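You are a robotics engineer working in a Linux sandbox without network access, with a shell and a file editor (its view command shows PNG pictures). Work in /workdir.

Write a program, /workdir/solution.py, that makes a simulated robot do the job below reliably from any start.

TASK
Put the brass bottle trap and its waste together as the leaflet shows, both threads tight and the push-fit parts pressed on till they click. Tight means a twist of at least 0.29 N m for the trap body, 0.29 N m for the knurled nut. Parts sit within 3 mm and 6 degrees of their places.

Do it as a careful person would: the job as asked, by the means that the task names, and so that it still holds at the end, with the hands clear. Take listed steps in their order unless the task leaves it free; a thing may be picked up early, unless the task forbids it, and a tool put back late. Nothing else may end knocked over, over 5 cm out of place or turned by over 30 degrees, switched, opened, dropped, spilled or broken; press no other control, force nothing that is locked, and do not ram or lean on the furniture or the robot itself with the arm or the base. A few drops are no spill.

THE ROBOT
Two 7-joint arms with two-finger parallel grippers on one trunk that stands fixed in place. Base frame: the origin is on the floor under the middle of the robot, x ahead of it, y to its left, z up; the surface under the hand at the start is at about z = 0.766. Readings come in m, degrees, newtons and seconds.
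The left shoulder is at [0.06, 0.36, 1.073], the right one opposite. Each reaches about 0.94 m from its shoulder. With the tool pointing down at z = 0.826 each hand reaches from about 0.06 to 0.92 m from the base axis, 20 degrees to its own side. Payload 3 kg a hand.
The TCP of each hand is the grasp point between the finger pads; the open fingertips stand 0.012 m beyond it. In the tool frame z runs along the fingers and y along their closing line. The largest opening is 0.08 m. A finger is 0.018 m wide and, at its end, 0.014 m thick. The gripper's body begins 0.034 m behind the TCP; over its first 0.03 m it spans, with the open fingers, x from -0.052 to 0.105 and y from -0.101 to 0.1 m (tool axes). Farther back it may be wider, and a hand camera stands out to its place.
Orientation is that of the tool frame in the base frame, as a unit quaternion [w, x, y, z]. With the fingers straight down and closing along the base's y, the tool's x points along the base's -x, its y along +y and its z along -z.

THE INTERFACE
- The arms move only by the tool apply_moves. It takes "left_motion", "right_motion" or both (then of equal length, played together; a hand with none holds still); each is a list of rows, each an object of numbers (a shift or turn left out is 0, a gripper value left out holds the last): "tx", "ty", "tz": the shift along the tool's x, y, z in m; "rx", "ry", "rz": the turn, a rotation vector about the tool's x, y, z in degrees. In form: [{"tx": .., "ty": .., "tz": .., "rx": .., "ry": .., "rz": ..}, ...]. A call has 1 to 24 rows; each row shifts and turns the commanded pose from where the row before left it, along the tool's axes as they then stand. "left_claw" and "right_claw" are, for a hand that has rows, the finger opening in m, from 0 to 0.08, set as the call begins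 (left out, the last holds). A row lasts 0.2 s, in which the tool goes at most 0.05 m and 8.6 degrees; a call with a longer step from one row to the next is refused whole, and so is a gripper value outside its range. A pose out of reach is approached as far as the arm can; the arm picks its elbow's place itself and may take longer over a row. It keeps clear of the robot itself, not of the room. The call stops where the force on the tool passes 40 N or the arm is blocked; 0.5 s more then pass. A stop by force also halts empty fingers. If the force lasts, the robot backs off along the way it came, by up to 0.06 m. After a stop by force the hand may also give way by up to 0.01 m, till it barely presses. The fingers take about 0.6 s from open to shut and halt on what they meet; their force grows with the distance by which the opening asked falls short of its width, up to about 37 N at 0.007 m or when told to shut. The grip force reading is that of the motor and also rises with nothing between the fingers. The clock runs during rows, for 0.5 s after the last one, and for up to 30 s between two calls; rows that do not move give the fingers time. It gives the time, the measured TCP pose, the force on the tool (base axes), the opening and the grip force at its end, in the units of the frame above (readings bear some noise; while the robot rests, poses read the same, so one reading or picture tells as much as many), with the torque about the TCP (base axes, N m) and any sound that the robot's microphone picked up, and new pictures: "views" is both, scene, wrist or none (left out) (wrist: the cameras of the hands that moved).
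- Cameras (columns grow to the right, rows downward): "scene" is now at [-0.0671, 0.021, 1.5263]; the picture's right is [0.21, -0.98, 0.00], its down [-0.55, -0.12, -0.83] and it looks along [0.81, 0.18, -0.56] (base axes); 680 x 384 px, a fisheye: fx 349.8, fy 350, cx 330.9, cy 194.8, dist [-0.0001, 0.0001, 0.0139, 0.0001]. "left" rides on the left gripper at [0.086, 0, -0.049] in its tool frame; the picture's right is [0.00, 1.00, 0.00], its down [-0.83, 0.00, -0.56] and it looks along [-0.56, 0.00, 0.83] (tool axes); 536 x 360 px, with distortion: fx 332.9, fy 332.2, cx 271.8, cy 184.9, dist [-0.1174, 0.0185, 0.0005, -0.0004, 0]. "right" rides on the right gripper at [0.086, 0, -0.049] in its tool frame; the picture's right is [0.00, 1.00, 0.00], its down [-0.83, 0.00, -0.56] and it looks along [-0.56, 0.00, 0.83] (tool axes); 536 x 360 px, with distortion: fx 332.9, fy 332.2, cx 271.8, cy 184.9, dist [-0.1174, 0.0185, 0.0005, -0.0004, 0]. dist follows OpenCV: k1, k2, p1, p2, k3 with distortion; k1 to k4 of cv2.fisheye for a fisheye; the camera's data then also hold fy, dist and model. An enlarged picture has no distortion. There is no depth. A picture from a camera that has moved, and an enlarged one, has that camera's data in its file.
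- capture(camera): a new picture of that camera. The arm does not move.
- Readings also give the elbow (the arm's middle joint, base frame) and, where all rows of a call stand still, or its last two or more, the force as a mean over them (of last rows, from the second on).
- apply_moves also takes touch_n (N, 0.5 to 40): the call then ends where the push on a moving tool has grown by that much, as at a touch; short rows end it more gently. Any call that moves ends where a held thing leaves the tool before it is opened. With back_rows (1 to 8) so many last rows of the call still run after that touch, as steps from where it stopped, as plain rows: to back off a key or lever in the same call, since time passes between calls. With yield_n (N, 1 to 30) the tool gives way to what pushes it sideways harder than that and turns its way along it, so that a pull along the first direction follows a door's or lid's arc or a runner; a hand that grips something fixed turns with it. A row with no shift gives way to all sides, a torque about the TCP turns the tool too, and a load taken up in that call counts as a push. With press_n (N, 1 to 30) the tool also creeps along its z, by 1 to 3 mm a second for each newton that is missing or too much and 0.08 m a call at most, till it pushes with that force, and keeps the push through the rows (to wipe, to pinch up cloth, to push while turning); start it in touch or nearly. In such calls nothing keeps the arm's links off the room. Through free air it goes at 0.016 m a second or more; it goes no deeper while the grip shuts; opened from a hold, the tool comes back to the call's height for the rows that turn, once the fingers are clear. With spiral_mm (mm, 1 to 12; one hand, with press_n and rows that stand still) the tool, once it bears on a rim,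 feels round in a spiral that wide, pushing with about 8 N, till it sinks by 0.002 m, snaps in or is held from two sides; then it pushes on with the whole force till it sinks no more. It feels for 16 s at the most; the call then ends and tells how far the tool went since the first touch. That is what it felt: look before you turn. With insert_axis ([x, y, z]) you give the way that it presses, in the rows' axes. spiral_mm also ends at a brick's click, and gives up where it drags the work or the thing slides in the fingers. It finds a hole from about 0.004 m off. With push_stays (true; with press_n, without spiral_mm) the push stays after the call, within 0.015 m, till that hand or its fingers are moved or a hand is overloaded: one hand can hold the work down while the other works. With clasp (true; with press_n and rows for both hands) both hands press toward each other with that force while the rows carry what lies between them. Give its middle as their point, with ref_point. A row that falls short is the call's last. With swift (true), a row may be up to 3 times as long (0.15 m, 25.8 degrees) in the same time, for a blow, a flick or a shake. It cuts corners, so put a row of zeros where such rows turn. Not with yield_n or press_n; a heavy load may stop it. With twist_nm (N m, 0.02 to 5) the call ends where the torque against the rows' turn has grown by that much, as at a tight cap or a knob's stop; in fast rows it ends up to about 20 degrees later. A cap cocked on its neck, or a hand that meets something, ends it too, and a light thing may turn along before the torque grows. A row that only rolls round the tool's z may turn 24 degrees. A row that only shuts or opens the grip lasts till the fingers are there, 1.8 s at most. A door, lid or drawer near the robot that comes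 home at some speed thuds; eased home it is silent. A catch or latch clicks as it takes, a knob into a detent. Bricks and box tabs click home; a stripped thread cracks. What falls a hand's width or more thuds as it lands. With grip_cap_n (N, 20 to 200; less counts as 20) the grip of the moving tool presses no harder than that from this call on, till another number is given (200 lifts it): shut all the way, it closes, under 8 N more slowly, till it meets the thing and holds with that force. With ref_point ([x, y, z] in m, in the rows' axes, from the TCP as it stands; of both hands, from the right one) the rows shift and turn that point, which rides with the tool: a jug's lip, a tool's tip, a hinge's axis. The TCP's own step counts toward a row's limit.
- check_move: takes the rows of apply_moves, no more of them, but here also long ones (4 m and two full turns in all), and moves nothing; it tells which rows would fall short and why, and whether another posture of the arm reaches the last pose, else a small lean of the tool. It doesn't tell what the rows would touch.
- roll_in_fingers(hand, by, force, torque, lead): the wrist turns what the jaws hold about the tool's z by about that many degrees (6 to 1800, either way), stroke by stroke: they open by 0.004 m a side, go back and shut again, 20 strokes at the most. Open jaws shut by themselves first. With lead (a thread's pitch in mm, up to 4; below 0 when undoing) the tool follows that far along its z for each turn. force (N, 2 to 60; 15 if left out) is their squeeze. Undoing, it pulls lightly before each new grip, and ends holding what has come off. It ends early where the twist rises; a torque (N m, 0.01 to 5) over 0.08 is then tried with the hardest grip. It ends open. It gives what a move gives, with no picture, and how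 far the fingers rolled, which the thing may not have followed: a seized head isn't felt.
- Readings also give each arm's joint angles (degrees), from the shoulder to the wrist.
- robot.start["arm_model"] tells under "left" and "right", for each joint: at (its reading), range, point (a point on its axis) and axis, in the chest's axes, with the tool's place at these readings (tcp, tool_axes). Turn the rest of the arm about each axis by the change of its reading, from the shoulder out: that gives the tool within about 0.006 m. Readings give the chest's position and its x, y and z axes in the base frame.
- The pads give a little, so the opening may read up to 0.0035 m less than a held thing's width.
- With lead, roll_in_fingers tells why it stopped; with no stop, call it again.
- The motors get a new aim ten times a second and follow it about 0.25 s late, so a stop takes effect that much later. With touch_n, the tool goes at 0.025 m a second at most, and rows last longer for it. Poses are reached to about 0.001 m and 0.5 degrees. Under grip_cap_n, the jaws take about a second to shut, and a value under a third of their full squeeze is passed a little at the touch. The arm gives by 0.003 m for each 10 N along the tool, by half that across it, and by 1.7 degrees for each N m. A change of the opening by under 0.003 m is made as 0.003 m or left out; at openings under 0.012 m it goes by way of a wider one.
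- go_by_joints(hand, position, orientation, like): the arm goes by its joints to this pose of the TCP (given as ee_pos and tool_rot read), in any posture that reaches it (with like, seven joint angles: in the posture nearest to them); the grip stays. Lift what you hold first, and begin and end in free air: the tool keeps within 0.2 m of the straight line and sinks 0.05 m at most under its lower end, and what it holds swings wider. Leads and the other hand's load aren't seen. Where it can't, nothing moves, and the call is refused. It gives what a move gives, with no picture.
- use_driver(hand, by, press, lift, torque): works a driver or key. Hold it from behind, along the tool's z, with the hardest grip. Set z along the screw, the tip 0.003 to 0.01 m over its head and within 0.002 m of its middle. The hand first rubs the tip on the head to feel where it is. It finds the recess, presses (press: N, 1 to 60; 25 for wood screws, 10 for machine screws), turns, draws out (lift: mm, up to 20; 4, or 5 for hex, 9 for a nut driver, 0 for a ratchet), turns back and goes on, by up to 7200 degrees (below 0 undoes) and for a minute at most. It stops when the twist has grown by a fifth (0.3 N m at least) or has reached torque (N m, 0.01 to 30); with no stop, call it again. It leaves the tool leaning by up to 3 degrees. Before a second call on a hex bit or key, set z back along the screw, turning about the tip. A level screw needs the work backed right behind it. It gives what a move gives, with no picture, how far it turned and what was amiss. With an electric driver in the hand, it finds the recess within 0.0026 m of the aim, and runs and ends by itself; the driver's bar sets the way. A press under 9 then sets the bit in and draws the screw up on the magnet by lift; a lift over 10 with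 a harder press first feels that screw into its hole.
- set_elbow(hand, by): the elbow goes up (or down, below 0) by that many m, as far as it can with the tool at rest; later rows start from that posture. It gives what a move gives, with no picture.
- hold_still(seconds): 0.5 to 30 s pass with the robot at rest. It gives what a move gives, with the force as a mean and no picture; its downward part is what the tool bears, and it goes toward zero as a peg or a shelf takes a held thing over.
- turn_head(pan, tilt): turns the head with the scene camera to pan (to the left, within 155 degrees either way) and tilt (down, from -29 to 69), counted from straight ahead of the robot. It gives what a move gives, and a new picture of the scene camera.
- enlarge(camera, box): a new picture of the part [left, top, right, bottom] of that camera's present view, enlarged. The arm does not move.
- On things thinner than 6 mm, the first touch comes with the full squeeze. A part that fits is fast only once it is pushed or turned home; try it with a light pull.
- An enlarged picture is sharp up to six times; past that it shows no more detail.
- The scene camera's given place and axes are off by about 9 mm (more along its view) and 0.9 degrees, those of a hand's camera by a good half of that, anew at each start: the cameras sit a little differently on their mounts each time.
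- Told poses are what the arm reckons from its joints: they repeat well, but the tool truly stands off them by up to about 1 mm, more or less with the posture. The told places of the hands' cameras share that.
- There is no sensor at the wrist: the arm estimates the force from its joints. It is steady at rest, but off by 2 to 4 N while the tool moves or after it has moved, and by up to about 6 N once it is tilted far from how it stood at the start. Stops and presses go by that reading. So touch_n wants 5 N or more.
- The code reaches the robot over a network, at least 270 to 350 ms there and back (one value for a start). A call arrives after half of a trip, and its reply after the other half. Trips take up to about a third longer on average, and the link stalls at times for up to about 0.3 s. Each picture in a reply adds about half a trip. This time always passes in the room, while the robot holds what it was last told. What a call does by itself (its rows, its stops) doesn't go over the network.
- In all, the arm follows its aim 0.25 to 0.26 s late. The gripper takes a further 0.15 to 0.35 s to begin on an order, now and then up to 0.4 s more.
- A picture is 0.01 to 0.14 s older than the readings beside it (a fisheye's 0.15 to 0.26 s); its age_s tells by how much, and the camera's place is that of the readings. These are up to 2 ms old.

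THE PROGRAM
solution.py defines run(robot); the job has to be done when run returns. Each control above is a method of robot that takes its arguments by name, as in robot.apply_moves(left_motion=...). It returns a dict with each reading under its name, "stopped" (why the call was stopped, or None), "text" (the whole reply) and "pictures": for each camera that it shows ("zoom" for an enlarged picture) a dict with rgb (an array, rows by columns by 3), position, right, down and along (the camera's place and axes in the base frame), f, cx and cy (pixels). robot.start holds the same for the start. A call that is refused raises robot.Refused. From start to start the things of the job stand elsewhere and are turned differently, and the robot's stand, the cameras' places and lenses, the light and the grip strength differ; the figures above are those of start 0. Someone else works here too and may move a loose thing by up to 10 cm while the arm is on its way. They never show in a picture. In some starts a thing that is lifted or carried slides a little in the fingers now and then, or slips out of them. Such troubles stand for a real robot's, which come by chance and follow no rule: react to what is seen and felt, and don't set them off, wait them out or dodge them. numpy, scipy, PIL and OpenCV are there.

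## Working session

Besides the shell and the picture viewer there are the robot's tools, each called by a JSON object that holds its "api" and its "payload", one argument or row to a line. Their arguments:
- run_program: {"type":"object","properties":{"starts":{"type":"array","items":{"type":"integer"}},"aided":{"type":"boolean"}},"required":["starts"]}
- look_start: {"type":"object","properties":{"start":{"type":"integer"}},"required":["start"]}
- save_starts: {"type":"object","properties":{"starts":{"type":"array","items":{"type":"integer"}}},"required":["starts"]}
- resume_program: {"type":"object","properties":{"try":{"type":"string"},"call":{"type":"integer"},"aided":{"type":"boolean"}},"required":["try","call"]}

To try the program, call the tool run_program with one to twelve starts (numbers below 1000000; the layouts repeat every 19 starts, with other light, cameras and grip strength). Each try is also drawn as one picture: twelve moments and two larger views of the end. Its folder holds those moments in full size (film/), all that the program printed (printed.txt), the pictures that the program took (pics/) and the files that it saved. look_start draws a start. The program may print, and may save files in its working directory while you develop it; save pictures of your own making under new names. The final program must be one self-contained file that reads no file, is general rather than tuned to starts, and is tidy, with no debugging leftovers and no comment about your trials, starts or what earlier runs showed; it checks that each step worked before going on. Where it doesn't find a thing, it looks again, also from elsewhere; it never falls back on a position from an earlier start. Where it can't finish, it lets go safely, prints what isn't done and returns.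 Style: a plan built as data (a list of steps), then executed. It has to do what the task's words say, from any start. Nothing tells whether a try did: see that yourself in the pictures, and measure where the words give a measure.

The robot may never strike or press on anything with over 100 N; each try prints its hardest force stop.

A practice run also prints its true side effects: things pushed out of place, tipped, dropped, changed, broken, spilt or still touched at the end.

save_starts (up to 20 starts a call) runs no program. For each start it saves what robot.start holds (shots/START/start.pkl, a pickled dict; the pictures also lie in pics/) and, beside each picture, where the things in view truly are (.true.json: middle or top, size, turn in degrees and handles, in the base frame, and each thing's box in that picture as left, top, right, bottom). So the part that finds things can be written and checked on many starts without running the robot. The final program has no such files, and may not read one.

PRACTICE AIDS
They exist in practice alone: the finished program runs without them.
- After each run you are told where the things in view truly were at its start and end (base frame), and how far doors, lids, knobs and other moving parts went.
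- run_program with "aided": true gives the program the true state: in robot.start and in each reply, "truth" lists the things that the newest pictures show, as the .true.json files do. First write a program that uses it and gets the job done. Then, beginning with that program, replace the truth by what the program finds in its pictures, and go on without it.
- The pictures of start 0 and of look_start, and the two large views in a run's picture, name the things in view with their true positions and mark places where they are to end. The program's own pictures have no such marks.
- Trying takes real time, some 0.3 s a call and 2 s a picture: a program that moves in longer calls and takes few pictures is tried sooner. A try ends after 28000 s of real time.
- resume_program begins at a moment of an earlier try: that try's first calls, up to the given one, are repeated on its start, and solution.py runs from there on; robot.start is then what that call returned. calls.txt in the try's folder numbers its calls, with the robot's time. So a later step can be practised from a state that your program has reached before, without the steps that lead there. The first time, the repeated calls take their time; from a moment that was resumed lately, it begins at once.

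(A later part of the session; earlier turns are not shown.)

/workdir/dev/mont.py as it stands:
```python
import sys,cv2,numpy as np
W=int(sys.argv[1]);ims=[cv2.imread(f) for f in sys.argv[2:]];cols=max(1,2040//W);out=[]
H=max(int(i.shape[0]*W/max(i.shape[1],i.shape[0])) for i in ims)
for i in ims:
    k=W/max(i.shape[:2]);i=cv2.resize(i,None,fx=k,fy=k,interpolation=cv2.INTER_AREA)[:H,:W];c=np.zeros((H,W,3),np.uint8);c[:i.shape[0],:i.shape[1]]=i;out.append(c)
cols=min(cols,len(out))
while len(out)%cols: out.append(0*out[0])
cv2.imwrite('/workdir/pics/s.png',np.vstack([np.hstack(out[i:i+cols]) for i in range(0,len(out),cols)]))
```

```bash
cd /workdir/src; cat g_fit.py
```

```text
def grip_on(part, pose, ground, yaw, tilt):
    """The tool's pose in the part's frame for a grip, or None if the pads would not get hold."""
    dip = FINGERTIP * np.cos(np.radians(tilt)) + 0.009 * abs(np.sin(np.radians(tilt)))
    grip = tool_pose(Z * max(part.pinch * MM, part.tips * MM + dip), yaw, tilt) @ shift(-Y * part.wall * MM)
    down = -(pose @ grip)[2, 2]
    if down < 0.5:
        return None
    tips = apply(pose @ grip, np.array([[-0.009, 0, FINGERTIP], [0.009, 0, FINGERTIP]]))
    grip = grip @ shift(-Z * max(0, ground + 1.2 * MM - tips[:, 2].min()) / down)
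    contact = apply(inverse(grip), Z * part.pinch * MM)
    return grip if abs(contact[0]) < 0.007 and contact[2] < 0.011 else None


class Fitter(Bench):
    """Putting the parts on the trap."""

    def __init__(self, robot):
        super().__init__(robot)
        self.origin = None
        self.failed_grips = []

    def put_on(self, step):
        part, room = step.part, self.room
        if self.origin and not self.hand.load and part not in (*room.loose, *room.fitted):
            self.inspect(step)
        if not self.hand.load and part not in room.fitted:
            self.take(step)
        if self.hand.load:
            self.insert(step)
        self.settle(step)
        self.origin, self.failed_grips = None, []

    def placings(self, step, held):
        """The ways to bring a held part down on the trap, from where the camera sees past it."""
        eye = (inverse(held) @ self.hand.mount)[:3, 3]
        sight = np.hypot(*eye[:2]) * HOVER / (HOVER + max(0, eye[2] / MM))
        aside = shift(-unit(eye * [1, 1, 0]) * max(0, step.part.shape.radius + 0.004 - sight))
        return [Option(0, [self.room.on_axis(step.mouth + HOVER, heading) @ aside @ inverse(held),
                           self.room.on_axis(step.mouth + 3, heading) @ inverse(held),
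                           self.room.on_axis(step.release, heading) @ inverse(held)])
                for heading in (YAWS if step.heading is None else [step.heading])]

    def plan_grip(self, step):
        """Choose a hand that can both take the part and put it on. Gives its way in and the grip, or None."""
        part, room = step.part, self.room
        poses = [room.loose[part]]
        if part.reversible and lean_of(poses[0]) > 45:
            poses.append(poses[0] @ turn(X * 180, part.shape.centre))
        ground = room.ground(part.middle(poses[0]))[2]
        snug = (part, *room.fitted) if ground + 0.03 < poses[0][2, 3] else (part,)
        best, limit = None, np.inf
        for tilt, pose in itertools.product((0,) if part.wall else TILTS, poses):
            grips = [grip_on(part, pose, ground, yaw, tilt) for yaw in range(0, 360, 5)]
            tools = [pose @ grip for grip in grips if grip is not None]
            options = [Option(abs(tilt) / 60 + self.grip_cost(pose, tool),
                              [tool @ shift(-Z * 0.08), tool @ shift(-Z * 0.03), tool, shift(Z * 0.04) @ tool])
                       for tool in tools]
            for hand in sorted(self.hands, key=lambda hand: hand is not self.hand):
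                extra = 0 if hand is self.hand else 0.2
                taking = best_option(room, hand.arm, options, hand_balls(opening_for(part, 14)), snug, limit - extra)
                if taking is None:
                    continue
                grip = inverse(pose) @ taking.path[2]
                placing = best_option(room, hand.arm, self.placings(replace(step, heading=None), inverse(grip)),
                                      hand_balls(opening_for(part, 10)), room.fitted, limit - extra - taking.cost)
                if placing:
                    best, limit = (hand, pose, taking, grip), taking.cost + placing.cost + extra
        if best is None:
            return None
        self.hand, room.loose[part] = best[:2]
        return best[2:]

    def grip_cost(self, pose, tool):
        """A good grip is from above, with level jaws, shows what lies under the part and is untried."""
        under = unit(apply(inverse(tool @ self.hand.mount) @ pose, -Z * HOVER * MM))
        return (((180 - lean_of(tool)) / 40) ** 2 + 20 * tool[2, 1] ** 2 + 1.5 * (abs(under[1]) > 0.43)
                + sum(abs(tool[:3, 1] @ other[:3, 1]) > 0.85 for other in self.failed_grips))

    def close_in(self, step):
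        """Bring the open hand up to the part, looking at it from afar and from near. Gives the grip."""
        part, room = step.part, self.room
        for _ in range(6):
            if part not in room.loose:
                self.find(part)
            plan, pose = self.plan_grip(step), room.loose[part]
            if plan is None:
                self.look_down_on(apply(pose, Z * part.shape.height), 0.05, 0.14)
                self.examine(part)
                continue
            (taking, grip), hand = plan, self.hand
            self.travel(taking)
            hand.open(opening_for(part, 14))
            seen = self.examine(part)
            if (seen is None or not agree(part, pose, seen, 0.015)
                    or room.hand_clearance((seen @ grip)[None], hand.balls(), (part, *room.fitted)) < -2 * MM):
                continue
            pose, tool = seen, seen @ grip
            hand.glide(tool @ shift(-Z * (0.026 + max(0, part.highest(pose) - tool[2, 3]))))
            seen = self.examine(part)
            if seen is not None and agree(part, pose, seen, 0.004):
                return grip
            hand.glide(tool @ shift(-Z * 0.08))
        raise Trouble("no hand gets at it")

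    def take(self, step):
        part, room = step.part, self.room
        grip = self.close_in(step)
        hand, tool = self.hand, room.loose[part] @ grip
        self.failed_grips.append(tool)
        near = tool @ shift(-Z * np.linalg.norm((hand.pose - tool)[:3, 3]))
        hand.glide(near)
        if part.wall:
            self.dip_into_ring(part, tool)
        else:
            hand.feel(tool, 7, 0.004)
        if np.linalg.norm((hand.measured - tool)[:3, 3]) > 0.003:
            hand.glide(near)
            raise Trouble("the fingers met something on their way down")
        width = hand.shut(20 if part.wall else 200) / MM
        if not part.width - 3.8 < width < part.width + 2:
            hand.open(opening_for(part, 14))
            hand.glide(near)
            raise Trouble(f"the fingers shut to {width:.1f} mm")
        self.origin = room.loose.pop(part), tool, hand.joints
        hand.load = part, shift(Z * (hand.measured - tool)[2, 3] * bool(part.wall)) @ inverse(grip)
        hand.glide(shift(Z * 0.03) @ hand.pose, 0.015)

    def dip_into_ring(self, part, tool):
        """Feel for the floor in a ring: the peg that centres it, or else the surface it lies on."""
        hand, ground = self.hand, self.room.ground(tool[:3, 3])[2]
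        hand.feel(shift(-Z * 0.005) @ tool, 7, 0.004)
        if hand.measured[2, 3] - FINGERTIP < ground + 0.003:
            hand.glide(shift(Z * part.tips * MM) @ hand.measured)

    def line_up(self, step):
        """Hold the part over the trap, and measure both. Gives its pose at height 0 on the axis."""
        part, room, hand = step.part, self.room, self.hand
        for _ in range(3):
            held = hand.load[1]
            self.travel(self.choose(self.placings(step, held), opening_for(part, 10), room.fitted, [hand]))
            tool, mouth = hand.measured, room.on_axis(step.mouth)[:3, 3]
            pose = tool @ held
            view = hand.look([mouth, pose[:3, 3], apply(pose, Z * part.shape.height)], 0.042)
            lever, blockers = part.middle(pose) - tool[:3, 3], hand.solids()[:6]
            likely = level(0.003) + [swing(tool[:3, axis], 3, lever) for axis in (0, 1)]
            possible = [slide(np.cross(Z, tool[:3, 1]), 0.008), slide(Z, 0.01), swing(tool[:3, 1], 20, lever)]
            hit = fit(view, part, pose, likely, blockers)
            slid = fit(view, part, pose, possible, blockers)[1]
            score, seen = better(hit, fit(view, part, slid, likely + [slide(Z, 0.002)], blockers))
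            if score > 0.35:
                hand.load = part, inverse(tool) @ seen
            self.locate_trap(view, step.onto)
            if lean_of(hand.pose @ hand.load[1]) < 6:
                return room.heading_of(hand.pose @ hand.load[1])
        raise Trouble("it keeps shifting in the fingers")

    def insert(self, step):
        """Lower the held part onto the trap and let go of it."""
        part, room, hand = step.part, self.room, self.hand
        self.sounds.clear()
        for attempt in range(3):
            heading = self.line_up(step)
            held = hand.load[1]
            over, down = (room.on_axis(height, heading) @ inverse(held)
                          for height in (step.mouth + 3, step.release - 3))
            hand.glide(over, 0.015)
            hand.feel(down, 6 if part.wall else 8, 0.001 if part.wall else 0.002)
            if attempt and not part.wall and room.height_of(hand.measured @ held) > step.mouth - 2.5:
                hand.play([hand.pose] * 3, press_n=10, spiral_mm=3, insert_axis=(hand.pose[:3, :3].T @ -Z).tolist())
                down = shift(Z * (down - hand.pose)[2, 3]) @ hand.pose
                hand.feel(down, 8)
            if part.wall or room.height_of(hand.measured @ held) < step.mouth - 2.5:
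                break
            hand.glide(over)
        else:
            raise Trouble("it does not go on")
        if step.click:
            hand.glide(shift(-Z * 0.006) @ down, MM, touch_n=18)
        hand.open(opening_for(part, 9))
        room.fitted[part] = shift(Z * step.rest * MM) @ turn(Z * heading)
        hand.glide(hand.pose @ shift(-Z * 0.06), 0.02)

    def inspect(self, step):
        """Look at a part on the trap from above, and note how it sits. Gives its pose, or None."""
        part, room = step.part, self.room
        seat = room.kit @ room.fitted[part] if part in room.fitted else room.on_axis(step.rest)
        top = apply(seat, Z * part.shape.height)
        centre, radius = (part.middle(seat) + top) / 2, part.shape.reach + 0.03
        camera = self.hand.measured @ self.hand.mount
        way = apply(inverse(camera), centre)
        if unit(way)[2] > 0.9 and way[2] < 0.23 and camera[2, 3] > top[2] + 0.03:
            view = self.hand.look(centre, radius)
        else:
            view = self.look_down_on(room.on_axis(max(step.mouth, room.height_of(shift(top))))[:3, 3], radius + 0.02)
        room.fitted[part] = inverse(room.kit) @ seat
        self.locate_trap(view, step.onto)
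        seat = room.kit @ room.fitted.pop(part)
        blockers = self.hand.solids() + room.stack()
        turning = [swing(Z, 12)] if part.extras else []
        hit = fit(view, part, seat, [slide(Z, 0.0015)] + level(0.0005) + turning, blockers)
        starts = [shift(Z * rise * MM) @ seat @ turn(lean, part.shape.centre)
                  for rise in np.arange(3, step.mouth - step.rest + 8, 8)
                  for lean in (0 * X, *(20 * circle(1, 0.8)))]
        blur = blurs_for(view, part, centre)[0]
        rough = [search(view, part, pose, [slide(Z, 0.004)] + leaning(8), blur, blockers) for pose in starts]
        for _, pose in sorted(rough, key=lambda hit: -hit[0])[:3]:
            hit = better(hit, fit(view, part, pose, [slide(Z, 0.002)] + level(0.002) + leaning(5), blockers))
        score, pose = hit
        skin = apply(pose, part.shape.skin(0.004))
        skin = skin[view.shows(skin) & unhidden(view, skin, part.solids(pose) + blockers)]
        if score < 0.4 or view.share(view.coloured(part.colour), skin) < 0.4:
            return None
        room.fitted[part] = shift(Z * step.rest * MM) @ turn(Z * room.heading_of(pose))
        return pose

    def settle(self, step):
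        """Check that the part sits in its place and has clicked; press it down till it has."""
        part, room, felt_down = step.part, self.room, 0
        for presses in range(4):
            pose = self.inspect(step)
            if pose is None:
                raise Trouble("it is not seen on the trap")
            height, lean = room.height_of(pose) - step.rest, lean_of(pose)
            seated = (abs(height) < 3 or felt_down) and lean < 4.5 or felt_down > 1
            clicked = any("snap" in sound or "click" in sound for sound in self.sounds)
            if seated and (clicked or not step.click or presses):
                return
            if presses < 3:
                felt_down += self.press(step, pose, presses)
        del room.fitted[part]
        room.loose[part] = pose
        raise Trouble("it does not go down to its seat")

    def press(self, step, pose, presses):
        """Press a part down with the fingertips, one on its higher side. Tells whether it is down."""
        part, room = step.part, self.room
        opening, ledge = part.ledge[0] * MM, step.rest + part.ledge[1]
        top = max(ledge, room.height_of(shift(Z * part.highest(pose)))) + 6
        high_side = heading_of(room.kit[:3, :3].T @ pose[:3, 2]) + 90 * presses
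        options = []
        for yaw, tilt in itertools.product(YAWS, (0, 15, -15, -62, -75)):
            tool = tool_pose(0 * Z, yaw, tilt) @ shift([-0.009 * np.sign(tilt), 0, -FINGERTIP])
            above, down = room.on_axis(top) @ tool, room.on_axis(ledge + 1) @ tool
            options.append(Option(abs(tilt) / 15 + 2 * abs(np.cos(np.radians(yaw - high_side))),
                                  [above @ shift(-Z * 0.04), above, down]))
        option = self.choose(options, opening, room.fitted)
        self.travel(option)
        hand, kit = self.hand, room.kit
        hand.open(opening)
        self.locate_trap(hand.look(part.middle(pose), part.shape.reach + 0.03), step.onto)
        away, above, down = (room.kit @ inverse(kit) @ tool for tool in option.path)
        hand.glide(above, 0.02)
        hand.glide(shift(-Z * 0.014) @ down, MM, touch_n=31 if step.click else 12)
        short = (hand.measured - down)[2, 3] / MM + 1
        hand.glide(above, 0.02)
        hand.glide(away @ shift(-Z * 0.02))
        return abs(short) < 1.6

    def recover(self):
        """After trouble: put down what is held where it came from, and clear the hand."""
        hand = self.hand
        if hand.load:
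            part, (pose, tool, joints) = hand.load[0], self.origin
            self.travel(Option(0, [shift(Z * 0.04) @ tool], joints))
            hand.feel(shift(-Z * 0.003) @ tool, 7)
            hand.open(opening_for(part, 9))
            self.room.loose[part] = pose
            hand.glide(hand.pose @ shift(-Z * 0.06))


def opening_for(part, play):
    return min(0.08, (part.width + play) * MM)
```

```bash
cd /workdir/src; cat h_screw.py i_plan.py; cat ../dev/hook.py; cat ../dev/ed.py ../dev/kk.py
```

```text
PITCH = 2.0    # mm
TURNS = 3
TIGHT = 0.42   # N m: well over the twist asked, as the arm only estimates it
STIFF = 0.055  # N m by which the twist grows for each degree once the seal bears


class Plumber(Fitter):
    """Screwing the threaded parts tight."""

    def __init__(self, robot):
        super().__init__(robot)
        self.turned = {}

    def screw_tight(self, step):
        part, room = step.part, self.room
        self.turned.setdefault(part, 0.0)
        tool, span = self.take_up_strokes(step)
        hand, roll = self.hand, lean_of(tool) > 179

        def at(angle, turned):
            """The tool at an angle along its stroke, when the part has been turned so far."""
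            height = part.seat + PITCH * max(0, TURNS - turned / 360)
            return room.on_axis(height, -angle) @ tool

        def sweep(first, last, per_row, driving):
            angles = np.linspace(first, last, int(abs(last - first) / per_row) + 2)[1:]
            hand.play([at(angle, self.turned[part] + driving * (angle - first)) for angle in angles])
            self.turned[part] += driving * (last - first)
            return last

        angle, twists = 0.0, [0.0]
        while not is_tight(twists) and len(twists) < 16:
            if angle > span - 14:
                angle = sweep(angle, 0, 22 if roll else 8.3, False)
            if abs(hand.shut() / MM - part.width + 1) > 3:
                hand.open(opening_for(part, 10))
                raise Trouble("the fingers do not get hold of it")
            free = 360 * TURNS - 6 - self.turned[part]
            if free > 3:
                angle = sweep(angle, min(span, angle + free), 12 if roll else 8.3, True)
                hand.open(opening_for(part, 10))
            else:
                angle = sweep(angle, angle + 2 + (TIGHT + 0.08 - max(0, twists[-1])) / STIFF, 2, True)
                twists.append(self.let_go_and_weigh(part))
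        if not roll:
            sweep(angle, 0, 8.3, False)
        hand.glide(hand.pose @ shift(-Z * 0.05), 0.02)
        if not is_tight(twists):
            raise Trouble(f"the twist is only {twists[-1]:.2f} N m")
        self.check_thread(step)

    def let_go_and_weigh(self, part):
        """The twist that the fingers hold: the drop in the torque as they open."""
        hand = self.hand
        hand.play([hand.pose] * 3)
        held = hand.reading("moment")[2]
        hand.open(opening_for(part, 10))
        hand.play([hand.pose] * 3)
        return held - hand.reading("moment")[2]

    def take_up_strokes(self, step):
        """Bring a hand round the part, at the beginning of the longest stroke that it can make.

        Gives the tool's pose there in the frame of the part, and the stroke's angle.
        """
        part, room = step.part, self.room
        height = part.seat + PITCH * max(0, TURNS - self.turned[part] / 360)
        room.fitted[part] = shift(Z * (height * MM - room.fitted[part][2, 3])) @ room.fitted[part]
        options = []
        for span, tilt, yaw in itertools.product(step.strokes, step.tilts, YAWS):
            tool = tool_pose(Z * step.grip * MM, yaw, tilt)
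            tool = shift(-0.004 * tool[:3, 2] * [1, 1, 0]) @ tool
            arc = [room.on_axis(height, -angle) @ tool for angle in np.linspace(0, span, 7)]
            options.append(Option(250 / span + abs(tilt - step.tilts[0]) / 30, [arc[0] @ shift(-Z * 0.05), *arc]))
        option = self.choose(options, opening_for(part, 10), room.fitted)
        self.travel(option)
        tool = inverse(room.on_axis(height)) @ option.path[1]
        span = 6 * -rotation_of(option.path[2] @ inverse(option.path[1]))[2]
        self.hand.open(opening_for(part, 10))
        self.locate_trap(self.hand.look(part.middle(room.pose_of(part)), part.shape.reach + 0.03), part)
        if self.hand.feel(room.on_axis(height) @ tool, 8, 0.005):
            self.hand.glide(option.path[0])
            raise Trouble("the fingers met something on their way in")
        return tool, span

    def check_thread(self, step):
        """Check in a picture that the part has gone all the way down its thread."""
        part, room = step.part, self.room
        room.fitted[part] = seat = shift(Z * part.seat * MM) @ turn(Z * (step.heading or 0))
        pose = self.inspect(PutOn(part, step.onto, part.seat + 8, part.seat, part.seat))
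        room.fitted.setdefault(part, seat)
        if pose is None or abs(room.height_of(pose) - part.seat) > 3:
            raise Trouble("it is not screwed home")


def is_tight(twists):
    """Whether the last twist was enough, or the fingers slip at one that is nearly so."""
    return twists[-1] >= TIGHT or len(twists) > 3 and min(twists[-3:]) > 0.33


# ---------------------------------------------------------------- the plan

@dataclass
class Prepare:
    words: str
    action: str

    def do(self, plumber):
        getattr(plumber, self.action)()


@dataclass
class PutOn:
    """Put a part on the trap. The heights are those of its foot over the board, in mm."""
    part: Part
    onto: Part
    mouth: float            # where it first meets the trap if it is off the axis
    release: float          # how far it is carried down
    rest: float             # where it comes to rest
    click: bool = False
    heading: float = None

    @property
    def words(self):
        return f"put the {self.part.name} on the {self.onto.name}" + " till it clicks" * self.click

    def do(self, plumber):
        plumber.put_on(self)


@dataclass
class Screw:
    """Screw a part tight, gripped so many mm over its foot, with one of the tilts and strokes."""
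    part: Part
    onto: Part
    grip: float
    tilts: tuple
    strokes: tuple
    heading: float = None

    @property
    def words(self):
        return f"screw the {self.part.name} tight"

    def do(self, plumber):
        plumber.screw_tight(self)


PLAN = [
    Prepare("find the bottle", "find_kit"),
    Prepare("measure the bottle's place", "measure_kit"),
    Prepare("find the parts", "find_parts"),
    PutOn(BLACK_SEAL, BOTTLE, mouth=83, release=81.5, rest=66),
    PutOn(BODY, BOTTLE, mouth=83, release=77, rest=77, heading=-80),
    Screw(BODY, BOTTLE, grip=67, tilts=(0,), strokes=(180, 140, 100), heading=-90),
    PutOn(TUBE, BODY, mouth=137, release=93, rest=93),
    PutOn(WASHER, TUBE, mouth=203, release=166, rest=137),
    PutOn(NUT, TUBE, mouth=187, release=164, rest=134),
    Screw(NUT, BODY, grip=13, tilts=(-62, -72, -82), strokes=(100, 80, 60)),
    PutOn(WASTE, TUBE, mouth=203, release=187, rest=187, click=True),
    PutOn(WHITE_SEAL, WASTE, mouth=237, release=235.5, rest=231),
    PutOn(FLANGE, WASTE, mouth=237, release=225, rest=225, click=True),
    PutOn(CATCHER, FLANGE, mouth=243, release=225, rest=225),
    PutOn(DOME, CATCHER, mouth=261, release=251, rest=251, click=True),
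    Prepare("take the hands clear", "park_both"),
]
LOOSE_PARTS = [step.part for step in PLAN if isinstance(step, PutOn)]
TRIES = 5


def attempt(plumber, step):
    """Do a step, again if need be. Tells whether it worked."""
    for _ in range(TRIES):
        try:
            step.do(plumber)
            return True
        except (Trouble, plumber.robot.Refused) as trouble:
            print(f"Trying to {step.words}: {trouble}")
        try:
            plumber.recover()
        except (Trouble, plumber.robot.Refused) as trouble:
            print(f"Putting it back: {trouble}")
    return False


def run(robot):
    plumber = Plumber(robot)
    for index, step in enumerate(PLAN):
        if not attempt(plumber, step):
            attempt(plumber, PLAN[-1])
            print("Not done:", "; ".join(step.words for step in PLAN[index:-1] or [step]))
            return
    print("The trap is put together.")

# ================================================================ development hook
import time as _time, pickle as _pickle, traceback as _tb
np.set_printoptions(precision=2, suppress=True, linewidth=250)
_LOG = open("log.txt", "w"); _S = dict(n=0, clock=0, truth=[], pic=0, views=[], p=None)
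def _log(*a): print("%4d %5.0f" % (_S["n"], _S["clock"]), *a, file=_LOG, flush=True)
_NAMES = {"bottle": "trap bottle", "flange": "waste flange", "dome": "waste dome"}
def _truth(part):
    for t in _S["truth"] or []:
        if t["name"] == _NAMES.get(part.name, part.name): return "TRUE %s yaw %s tilt %s z %s" % (t["centre"], t["yaw"], t["tilt"], t["foot_top_z"])
    return ""
def _pose(part, T):
    return "None" if T is None else "mid %s lean %.1f head %.1f foot %.1f" % ((part.middle(T) * 1e3), lean_of(T), heading_of(T[:3, 0]), T[2, 3] * 1e3)
class _Proxy:
    def __init__(s, r): s.r = r; s.start = r.start; s.Refused = r.Refused
    def __getattr__(s, name):
        f = getattr(s.r, name)
        def call(**k):
            if _S["clock"] > _LIMIT: raise _Over()
            try: rep = f(**k)
            except s.r.Refused as e:
                _log("REFUSED", name, str(e)[:300]); raise
            _S["n"] += 1; _S["clock"] = rep.get("clock", _S["clock"])
            if rep.get("truth"): _S["truth"] = rep["truth"]
            h = k.get("hand") or ("left" if "left_motion" in k else "right" if "right_motion" in k else None)
            if h:
                extra = [l for l in rep["text"].split("\n") if not l.startswith(("left_", "right_", "clock", "chest", "head ", "left joints allow", "right joints allow", "stops so far", "stopped in"))]
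                T = shift(rep[h + "_ee_pos"]); T[:3, :3] = Rotation.from_quat(np.roll(rep[h + "_tool_rot"], -1)).as_matrix()
                _log("   ", name[:5], h[0], len(k.get(h + "_motion", [])), {a.replace(h, ""): (round(b, 4) if isinstance(b, float) else b) for a, b in k.items() if not isinstance(b, list) and a != "hand"} or "",
                     T[:3, 3] * 1e3, "y%.1f l%.1f" % (wrapped(heading_of(T[:3, 1]) - 90), 180 - lean_of(T)), "F", rep[h + "_wrist_force"], "M", rep[h + "_moment"], "w%.1f" % (rep[h + "_gripper_width"] * 1e3),
                     "q", np.round(rep[h + "_joint angles"]).astype(int), (rep["stopped"] or "")[:70], extra or "")
            return rep
        return call
_fits = []
_fit0 = fit
def fit(view, part, pose, freedoms, blockers=()):
    hit = _fit0(view, part, pose, freedoms, blockers); _fits.append((view, part, hit[0], hit[1], list(blockers))); return hit
_look0 = Camera.look
def _look(s, *a):
    v = _look0(s, *a); v.n = _S["n"]; v.cam = s.name; _S["view"] = v; return v
Camera.look = _look
def _draw(tag, view, items):
    im = cv2.resize(view.rgb, None, fx=2, fy=2, interpolation=cv2.INTER_CUBIC)
    for part, T, bl in items:
        for u in view.project(outline(view, part, T, bl, 5)[0]): cv2.circle(im, (int((2 * u[0] + .5) * 8), int((2 * u[1] + .5) * 8)), 8, (255, 0, 255), -1, cv2.LINE_AA, shift=3)
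    cv2.putText(im, "%d %s" % (view.n, tag), (5, 24), 0, .8, (0, 255, 0), 2); cv2.imwrite("v%04d_%s.jpg" % (view.n, tag.split()[0]), im[..., ::-1], [1, 85])
def _keep(kind, view, **k):
    view.maps = {}; v = {a: b for a, b in view.__dict__.items()}; _pickle.dump(dict(kind=kind, view=v, truth=_S["truth"], **k), open("k%04d_%s.pkl" % (view.n, kind), "wb"))
def _state(p):
    h = p.hand
    return dict(kit=p.room.kit.copy(), fitted={a.name: b for a, b in p.room.fitted.items()}, loose={a.name: b for a, b in p.room.loose.items()}, tool=h.measured, width=float(h.reading("gripper_width")), load=h.load and (h.load[0].name, h.load[1]))
def _wrap(cls, name, after):
    f = getattr(cls, name)
    def g(s, *a, **k):
        i = len(_fits); st = _state(s) if s.room else None
        try: r = f(s, *a, **k)
        except Trouble as e:
            _log(name, "TROUBLE", e)
            if name == "line_up": after(s, a, None, _fits[i:], st)
            raise
        after(s, a, r, _fits[i:], st); return r
    setattr(cls, name, g)
def _sc(fs, part): return " ".join("%.2f" % f[2] for f in fs if f[1] is part)
def _a_examine(s, a, r, fs, st):
    _log("EXAMINE", a[0].name, _sc(fs, a[0]), _pose(a[0], r), _truth(a[0])); _draw("examine " + a[0].name, _S["view"], [(a[0], fs[-1][3] if r is None else r, fs[-1][4])]); _keep("examine", _S["view"], part=a[0].name, state=st, result=r)
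def _a_locate(s, a, r, fs, st): _log("LOCATE", a[1].name, "%.2f" % fs[-1][2], "kit", s.room.kit[:3, 3] * 1e3, "moved", (s.room.kit - st["kit"])[:2, 3] * 1e3, "fine", (s.room.pose_of(a[1]) - fs[-1][3])[:2, 3] * 1e3, _truth(a[1])); _S["loc"] = (fs[-1][1], s.room.pose_of(a[1]), fs[-1][4])
def _a_line(s, a, r, fs, st):
    part, h = a[0].part, s.hand
    if h.load and fs:
        d = (h.measured @ h.load[1]); e = h.measured @ st["load"][1]
        _log("LINEUP", part.name, _sc(fs, part), "in-hand change", (part.middle(d) - part.middle(e)) * 1e3, "foot", (d - e)[:3, 3] * 1e3, rotation_of(d @ inverse(e)), _pose(part, d), _truth(part))
        _draw("lineup " + part.name, _S["view"], [(part, d, h.solids()[:6]), _S["loc"]]); _keep("lineup", _S["view"], part=part.name, state=st, after=_state(s))
def _a_inspect(s, a, r, fs, st):
    part = a[0].part; _log("INSPECT", part.name, _sc(fs, part), _pose(part, r), "height %.1f" % s.room.height_of(r) if r is not None else "", _truth(part))
    _draw("inspect " + part.name, _S["view"], [(part, fs[-1][3] if r is None else r, fs[-1][4]), _S["loc"]]); _keep("inspect", _S["view"], part=part.name, state=st, after=_state(s), result=r)
def _a_survey(s, a, r, fs, st):
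    for part in a[1]: _log("SURVEY", part.name, _pose(part, s.room.loose.get(part)))
    for v in a[0]: _draw("survey", v, [(p, T, []) for p, T in s.room.loose.items()]); _keep("survey", v, state=st)
def _a_cal(s, a, r, fs, st): _log("CAL", a[0].side, _sc(fs, BOTTLE), "kit", s.room.kit[:3, 3] * 1e3, "%.2f" % heading_of(s.room.kit[:3, 0]), a[0].camera.correction[:3, 3] * 1e3, rotation_of(a[0].camera.correction), _truth(BOTTLE))
_wrap(Bench, "examine", _a_examine); _wrap(Bench, "locate_trap", _a_locate); _wrap(Fitter, "line_up", _a_line); _wrap(Fitter, "inspect", _a_inspect); _wrap(Bench, "survey", _a_survey); _wrap(Bench, "calibrate_from", _a_cal)
_wrap(Bench, "touch_bottle", lambda s, a, r, fs, st: _log("TOUCH lift %.1f" % (r * 1e3)))
_wrap(Plumber, "let_go_and_weigh", lambda s, a, r, fs, st: _log("TWIST %.2f turned %.1f" % (r, s.turned[a[0]]), _truth(a[0])))
_wrap(Fitter, "press", lambda s, a, r, fs, st: _log("PRESSED", a[0].part.name, r))
_attempt0 = attempt
_UNTIL = None
_RESUME = None
_LIMIT = 1150
class _Over(BaseException): pass
def _load(p):
    d = _pickle.load(open("/workdir/runs/%s/step%02d.pkl" % _RESUME, "rb")); st = d["state"]; P = {q.name: q for q in [BOTTLE] + LOOSE_PARTS}
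    p.room = Room(st["kit"]); p.room.fitted = {P[a]: b for a, b in st["fitted"].items()}; p.room.loose = {P[a]: b for a, b in st["loose"].items()}
    for i, h in enumerate(p.hands):
        h.camera.correction, h.pose, h.opening, h.reply = d["corr"][i], d["pose"][i], d["opening"][i], p.robot.r.start
        if h.side == d["side"]: p.hand = h
    p.head_pose, p.turned = d["head"], {P[a]: b for a, b in d["turned"].items()}; _S["n"] = d["n"]
def attempt(p, step):
    if _RESUME and PLAN.index(step) < _RESUME[1]: return True
    if _RESUME and PLAN.index(step) == _RESUME[1] and p.room is None: _load(p)
    if _UNTIL is not None and step is not PLAN[-1] and PLAN.index(step) >= _UNTIL: return False
    _log("=====", PLAN.index(step), step.words, "cpu %.0f" % _time.process_time(), "real %.0f" % (_time.time() - _T0))
    if p.room:
        _pickle.dump(dict(state=_state(p), corr=[h.camera.correction for h in p.hands], grey=[h.camera.grey for h in p.hands] + [p.head.grey], pose=[h.pose for h in p.hands], opening=[h.opening for h in p.hands], side=p.hand.side, head=p.head_pose, turned={a.name: b for a, b in p.turned.items()}, n=_S["n"]), open("step%02d.pkl" % PLAN.index(step), "wb"))
    try: return _attempt0(p, step)
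    except Exception:
        _log(_tb.format_exc()); print(_tb.format_exc()[-600:]); return False
_run0 = run
def run(robot):
    r = _Proxy(robot)
    if _RESUME: r.start = _pickle.load(open("/workdir/runs/%s/start.pkl" % _RESUME[0], "rb"))
    _pickle.dump(dict(r.start), open("start.pkl", "wb"))
    try: _run0(r)
    except _Over: print("DEV TIME LIMIT")
    _log("END", "cpu %.0f" % _time.process_time(), "real %.0f" % (_time.time() - _T0))
_T0 = _time.time()

_print0 = print
def print(*a, **k):
    if "file" not in k: _log("PRINT", *a)
    _print0(*a, **k)
def sub(f,a,b,n=1):
    s=open('/workdir/src/'+f).read(); assert s.count(a)==n,(f,a,s.count(a)); open('/workdir/src/'+f,'w').write(s.replace(a,b))
def between(f,a,b,new):
    s=open('/workdir/src/'+f).read(); assert s.count(a)==1,(f,a,s.count(a)); i=s.index(a); j=s.index(b,i+len(a)) if b else len(s)
    open('/workdir/src/'+f,'w').write(s[:i]+new+s[j:])
"""load kept views with the current source"""
import sys,pickle,glob,numpy as np,cv2,types
src=''.join(open(f).read() for f in sorted(glob.glob('/workdir/src/[a-i]_*.py')))
S=types.ModuleType('S');sys.modules['S']=S;exec(compile(src,'S','exec'),S.__dict__)
globals().update({k:v for k,v in S.__dict__.items() if not k.startswith('__')})
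np.set_printoptions(precision=2,suppress=True,linewidth=200)
PARTS={p.name:p for p in [BOTTLE]+LOOSE_PARTS}
NAMES={"bottle":"trap bottle","flange":"waste flange","dome":"waste dome"}
def load(f):
    d=pickle.load(open(f,'rb'));v=View.__new__(View);v.__dict__.update(d['view']);d['view']=v;return d
def truth(d,part):
    for t in d['truth'] or []:
        if t['name']==NAMES.get(part.name,part.name): return t
def draw(view,items,k=3,crop=None):
    im=cv2.resize(view.rgb,None,fx=k,fy=k,interpolation=cv2.INTER_CUBIC);us=[]
    for (part,T,bl),c in zip(items,[(255,0,255),(0,255,0),(0,255,255)]*3):
        u=view.project(outline(view,part,T,bl,4)[0]);us.append(u)
        for p in u: cv2.circle(im,(int((k*p[0]+(k-1)/2)*8),int((k*p[1]+(k-1)/2)*8)),8,c,-1,cv2.LINE_AA,shift=3)
    if crop is not None:
        lo=np.maximum(us[0].min(0)*k-crop,0).astype(int);hi=(us[0].max(0)*k+crop).astype(int);im=im[lo[1]:hi[1],lo[0]:hi[0]]
    return im
def show(ims,W=1000):
    for i,im in enumerate(ims): cv2.imwrite('/tmp/_m%d.png'%i,im[...,::-1])
    import subprocess;subprocess.run(['python3','/workdir/dev/mont.py',str(W)]+['/tmp/_m%d.png'%i for i in range(len(ims))])
```

```bash
cd /workdir; cat dev/f.sh dev/lg.sh dev/t_col.py dev/t_gap.py; grep -n "=====" runs/018_start9/log.txt; awk '/===== 10/,/===== 11/' runs/018_start9/log.txt | cut -c1-260 | tail -32
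```

```text
#!/bin/bash
# f.sh run from to [width]: compact log without joints
awk -v a=$2 -v b=$3 '$1>=a && $1<=b' /workdir/runs/$1/log.txt | sed -e "s/  */ /g" -e "s/stopped in row [0-9]* ([a-z]* hand): the //" -e "s/force on the tool changed by as much[^[]*/TOUCH /" -e "s/'//g" -e 's/\[ /[/g' -e 's/, / /g' -e 's/ M \[[^]]*\]//' -e 's/q \[[^]]*\]//' -e 's/grip_cap_n/cap/' -e 's/ apply / /' -e 's/^ //' | cut -c1-${4:-200}
#!/bin/bash
# lg.sh run from to : compact log lines between call numbers
awk -v a=$2 -v b=$3 '$1>=a && $1<=b' /workdir/runs/$1/log.txt | sed -e "s/  */ /g" -e "s/stopped in row [0-9]* ([a-z]* hand): the //" -e "s/force on the tool changed.*\?\[/TOUCH [/" -e "s/'//g" -e 's/\[ /[/g' -e 's/, / /g' | cut -c1-${4:-190}
from kk import *
import sys
rows={}
def tl(v,P):
    image=cv2.GaussianBlur(v.rgb.astype(np.float32)+3,(0,0),1);tint,light=image[...,2]/image[...,0]/v.grey,image[...,0]/np.median(image[...,0])
    u=np.clip(np.round(v.project(P)),0,v.size-1).astype(int);return tint[u[:,1],u[:,0]],light[u[:,1],u[:,0]]
order=[s for s in PLAN if isinstance(s,PutOn)]
for f in sorted(glob.glob('/workdir/runs/%s*/k*_inspect.pkl'%sys.argv[1])):
    d=load(f);part=PARTS[d['part']];v=d['view'];t=truth(d,part);st=d['after']
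    if t is None or t['foot_top_z'][0]<.83: continue
    bl=[(s_,st['tool']@p) for s_,p in fingers(st['width'])]+[s for n,T in st['fitted'].items() if n!=part.name for s in PARTS[n].solids(st['kit']@T)]
    T=shift(np.r_[st['kit'][:2,3],t['foot_top_z'][0]])@turn(Z*-90)
    def stat(part,T,bl):
        sk=apply(T,part.shape.skin(.004));sk=sk[v.shows(sk)&unhidden(v,sk,part.solids(T)+bl)];a,b=tl(v,sk);return np.r_[np.percentile(a,[30,50,70]),np.percentile(b,[30,50,70])]
    rows.setdefault(part.name,[]).append(stat(part,T,bl))
    i=[s.part for s in order].index(part)
    if i+1<len(order):
        n=order[i+1];rows.setdefault('absent '+n.part.name,[]).append(stat(n.part,shift(np.r_[st['kit'][:2,3],.775+n.rest*MM])@turn(Z*-90),bl+part.solids(T)))
for k,r in sorted(rows.items(),key=lambda a:a[0].replace('absent ','')+a[0]): r=np.array(r);print('%-20s'%k,len(r),'min',r.min(0),'max',r.max(0))
"""replay the logged joint readings of a run, and give the least modelled gap to the leaflet etc."""
import re,sys
sys.path.insert(0,'/workdir/dev')
from kk import *
def arms(run):
    st=pickle.load(open(f'/workdir/runs/{run}/start.pkl','rb'))
    chest=shift(st["chest position"]);chest[:3,:3]=np.array(st["chest axes"]).T
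    return {s[0]:Arm(st["arm_model"][s],chest) for s in("left","right")},st
def moves(run):
    A,st=arms(run);q={s[0]:np.array(st[s+"_joint angles"],float) for s in("left","right")};w={'l':.08,'r':.08}
    for l in open(f'/workdir/runs/{run}/log.txt'):
        m=re.match(r'\s*(\d+)\s+(\d+)\s+(apply|go_by) (\w) .* w([\d.]+) q \[([^\]]*)\]',l)
        if m:
            h=m[4];q1=np.array(m[6].split(),float);yield int(m[1]),m[3],h,A[h],q[h],q1,float(m[5])/1e3;q[h]=q1
if __name__=="__main__":
  for run in sys.argv[1:]:
    kit=pickle.load(open(f'/workdir/runs/{run}/step03.pkl','rb'))['state']['kit']
    for n,kind,h,arm,q0,q1,w in moves(run):
        Q=np.linspace(q0,q1,30);T=arm.forward(Q)[0];pts,mar=hand_balls(w)
        P=pts@np.swapaxes(T[:,:3,:3],1,2)+T[:,None,:3,3];out=[]
        for name,(shape,pose) in(("leaf",LEAFLET),("jug",JUG)):
            inv=inverse(kit@pose);g=shape.distance(apply(inv,P));b=shape.distance(apply(inv,arm.balls(Q)))-arm.RADII
            i,j=np.unravel_index(g.argmin(),g.shape);k,m=np.unravel_index(b.argmin(),b.shape)
            if min(g.min(),b.min())<0.02: out.append(f"{name} hand {g.min()*1e3:.1f} at {i}/29 pt {pts[j]*1e3} kit {apply(inverse(kit),P[i,j])*1e3} | arm {b.min()*1e3:.1f} at {k} ball {m}")
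        if out: print(run,n,kind,h,*out)
1:   0     0 ===== 0 find the bottle cpu 1 real 0
4:   4     7 ===== 1 measure the bottle's place cpu 18 real 53
24:  26    77 ===== 2 find the parts cpu 30 real 143
37:  33    84 ===== 3 put the black seal on the bottle cpu 166 real 566
58:  51   147 ===== 4 put the trap body on the bottle cpu 177 real 676
80:  70   211 ===== 5 screw the trap body tight cpu 217 real 808
154: 135   347 ===== 6 put the inlet tube on the trap body cpu 229 real 1175
200: 176   468 ===== 7 put the blue washer on the inlet tube cpu 287 real 1419
233: 204   547 ===== 8 put the knurled nut on the inlet tube cpu 326 real 1594
255: 223   609 ===== 9 screw the knurled nut tight cpu 357 real 1716
339: 302   808 ===== 10 put the waste body on the inlet tube till it clicks cpu 386 real 2262
372: 330   890 ===== 11 put the white seal on the waste body cpu 424 real 2442
393: 348   936 ===== 12 put the flange on the waste body till it clicks cpu 441 real 2541
 304   831     go_by l 0  [ 329.9  430.1 1080. ] y0.1 l0.2 F [-0.1, -1.2, 2.0] M [0.12, -0.03, 0.06] w59.2 q [ -2 -53 -10 161  -9  72  -6]  
 305   835     go_by r 0  [625.9 -63.9 894.2] y59.7 l14.9 F [-0.6, -2.2, 1.9] M [0.16, 0.04, 0.23] w58.5 q [ 14  25  13 117   6  26 -40]  
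 306   836     apply r 1 {'_claw': 0.0714} [626.2 -64.3 894.3] y60.3 l14.9 F [-1.3, -2.0, 1.8] M [0.15, -0.02, 0.23] w71.7 q [ 14  25  13 117   7  26 -40]  
 307   836 EXAMINE waste body 0.60 0.62 mid [632.95 -49.7  800.1 ] lean 0.0 head 0.0 foot 775.1 TRUE [0.634, -0.05, 0.8] yaw -90.0 tilt 0 z [0.775, 0.825]
 308   839     apply r 2  [629.4 -57.2 849.9] y60.2 l14.8 F [-1.6, 0.1, 2.9] M [-0.17, -0.11, 0.16] w71.7 q [ 15  31  12 116   6  22 -40]  
 309   839 EXAMINE waste body 0.59 0.61 mid [632.82 -49.9  800.1 ] lean 0.0 head 0.0 foot 775.1 TRUE [0.634, -0.05, 0.8] yaw -90.0 tilt 0 z [0.775, 0.825]
 310   842     apply r 1  [628.4 -57.4 849.8] y60.3 l14.9 F [-1.7, 0.2, 2.5] M [-0.16, -0.07, 0.17] w71.7 q [ 15  31  12 116   6  22 -40]  
 311   844     apply r 9 {'touch_n': 7} [633.  -49.6 817.1] y60.3 l14.9 F [-2.1, 0.3, 3.6] M [-0.17, -0.13, 0.12] w71.7 q [ 16  36  12 113   5  19 -39]  
 312   846     apply r 1 {'grip_cap_n': 200, '_claw': 0.0} [632.9 -49.8 817.1] y60.2 l14.8 F [-2.0, 0.1, 3.2] M [-0.13, -0.1, 0.09] w57.5 q [ 16  36  12 113   5  19 -39]  
 313   848     apply r 3  [632.6 -50.  847.2] y60.3 l14.8 F [-2.1, -0.8, 0.5] M [-0.07, -0.06, 0.03] w57.5 q [ 16  32  12 114   5  22 -39]  
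 314   852     apply r 4  [632.4 -50.  996.4] y60.3 l14.8 F [-0.4, -1.0, -0.9] M [-0.09, -0.06, 0.2] w57.5 q [ 14  17  14 112   6  39 -38]  
 315   854     go_by r 0  [ 684.7   74.7 1054.6] y49.8 l15.0 F [-2.5, -2.2, 0.2] M [0.03, -0.19, 0.06] w57.5 q [ 26  32  11  80  -2  54 -14]  
 316   854 LOCATE inlet tube 0.65 kit [683.37  75.27 775.1 ] moved [-1.34  0.76] fine [-0.04 -0.07] TRUE [0.685, 0.075, 0.923] yaw -15.0 tilt 0 z [0.868, 0.978]
 316   854 LINEUP waste body 0.59 0.62 0.61 in-hand change [ 0.85  1.49 -0.  ] foot [1.   1.73 0.  ] [ 0.56 -0.34  0.03] mid [ 685.54   76.19 1037.6 ] lean 0.6 head -10.2 foot 1012.6 TRUE [0.686, 0.074, 1.038] yaw -101.0 tilt 0 z [1.013, 1.063]
 317   858     apply r 3  [ 682.2   74.1 1023.1] y49.3 l14.6 F [-1.9, 0.0, 0.7] M [-0.11, -0.06, 0.0] w57.5 q [ 26  33  10  83  -3  50 -14]  
 318   861     apply r 11 {'touch_n': 8} [ 682.7   74.7 1005.2] y49.3 l14.7 F [-2.3, -1.0, 8.0] M [0.05, -0.01, 0.05] w57.5 q [ 26  34  10  84  -3  48 -14]  
 319   863     apply r 6 {'touch_n': 18} [ 682.8   74.8 1005.1] y49.3 l15.1 F [-1.1, -0.1, 14.9] M [0.04, 0.06, 0.03] w57.5 q [ 26  34  10  84  -3  47 -14]  
 320   865     apply r 1 {'_claw': 0.0664} [ 682.7   74.8 1005.4] y49.3 l15.1 F [-2.1, -1.0, 2.9] M [0.05, 0.0, 0.03] w66.6 q [ 26  34  10  84  -3  48 -14]  
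 321   867     apply r 4  [ 672.9   62.8 1052.7] y49.4 l14.7 F [-1.5, -1.5, -0.3] M [0.14, -0.11, -0.02] w66.6 q [ 25  29  11  85  -2  52 -14]  
 322   867 LOCATE inlet tube 0.55 kit [684.19  75.66 775.1 ] moved [0.82 0.39] fine [ 0.22 -0.16] TRUE [0.685, 0.075, 0.923] yaw -15.0 tilt 0 z [0.868, 0.978]
 322   867 INSPECT waste body 0.55 0.57 0.55 0.56 mid [684.43  76.32 986.91] lean 0.0 head -10.4 foot 961.9 height 186.8 TRUE [0.684, 0.075, 0.988] yaw -101.0 tilt 0 z [0.963, 1.013]
 323   877     go_by r 0  [ 683.8   75.9 1070. ] y89.7 l0.0 F [0.0, -0.1, 1.1] M [-0.1, -0.11, 0.12] w66.6 q [ 32  45   5  51  -4  84 -54]  
 324   879     apply r 1 {'_claw': 0.024} [ 683.9   75.8 1069.9] y89.5 l0.0 F [0.2, 0.1, 1.1] M [-0.12, -0.09, 0.12] w24.1 q [ 32  45   5  51  -4  84 -53]  
 325   879 LOCATE inlet tube 0.58 kit [684.54  72.96 775.1 ] moved [ 0.35 -2.7 ] fine [ 1.17 -3.28] TRUE [0.685, 0.075, 0.923] yaw -15.0 tilt 0 z [0.868, 0.978]
 326   883     apply r 3  [ 684.2   72.6 1030.4] y89.5 l0.0 F [-0.4, -0.2, 1.9] M [-0.01, -0.03, 0.12] w24.1 q [ 32  44   5  59  -4  77 -53]  
 327   888     apply r 20 {'touch_n': 31} [ 684.6   73.1 1024.2] y89.5 l0.3 F [-2.3, -1.3, 22.3] M [-0.18, 0.21, 0.21] w24.1 q [ 32  44   5  60  -4  76 -53]  ['heard: snap']
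 328   889     apply r 1  [ 684.7   73.1 1030.3] y89.5 l0.1 F [-1.0, -0.2, 0.9] M [0.06, -0.09, 0.13] w24.1 q [ 32  44   5  58  -4  77 -53]  
 329   890     apply r 2  [ 684.7   72.9 1090.2] y89.6 l0.0 F [-0.3, -0.9, 3.2] M [0.0, 0.06, 0.19] w24.1 q [ 32  46   5  47  -4  87 -54]  
 329   890 PRESSED waste body True
 330   890 LOCATE inlet tube 0.57 kit [684.51  75.96 775.1 ] moved [-0.03  3.  ] fine [ 0.93 -0.47] TRUE [0.685, 0.075, 0.923] yaw -15.0 tilt 0 z [0.868, 0.978]
 330   890 INSPECT waste body 0.66 0.69 0.69 0.70 mid [683.81  77.59 984.92] lean 0.0 head -10.4 foot 959.9 height 184.8 TRUE [0.685, 0.075, 0.987] yaw -101.0 tilt 0 z [0.962, 1.012]
 330   890 ===== 11 put the white seal on the waste body cpu 424 real 2442
```

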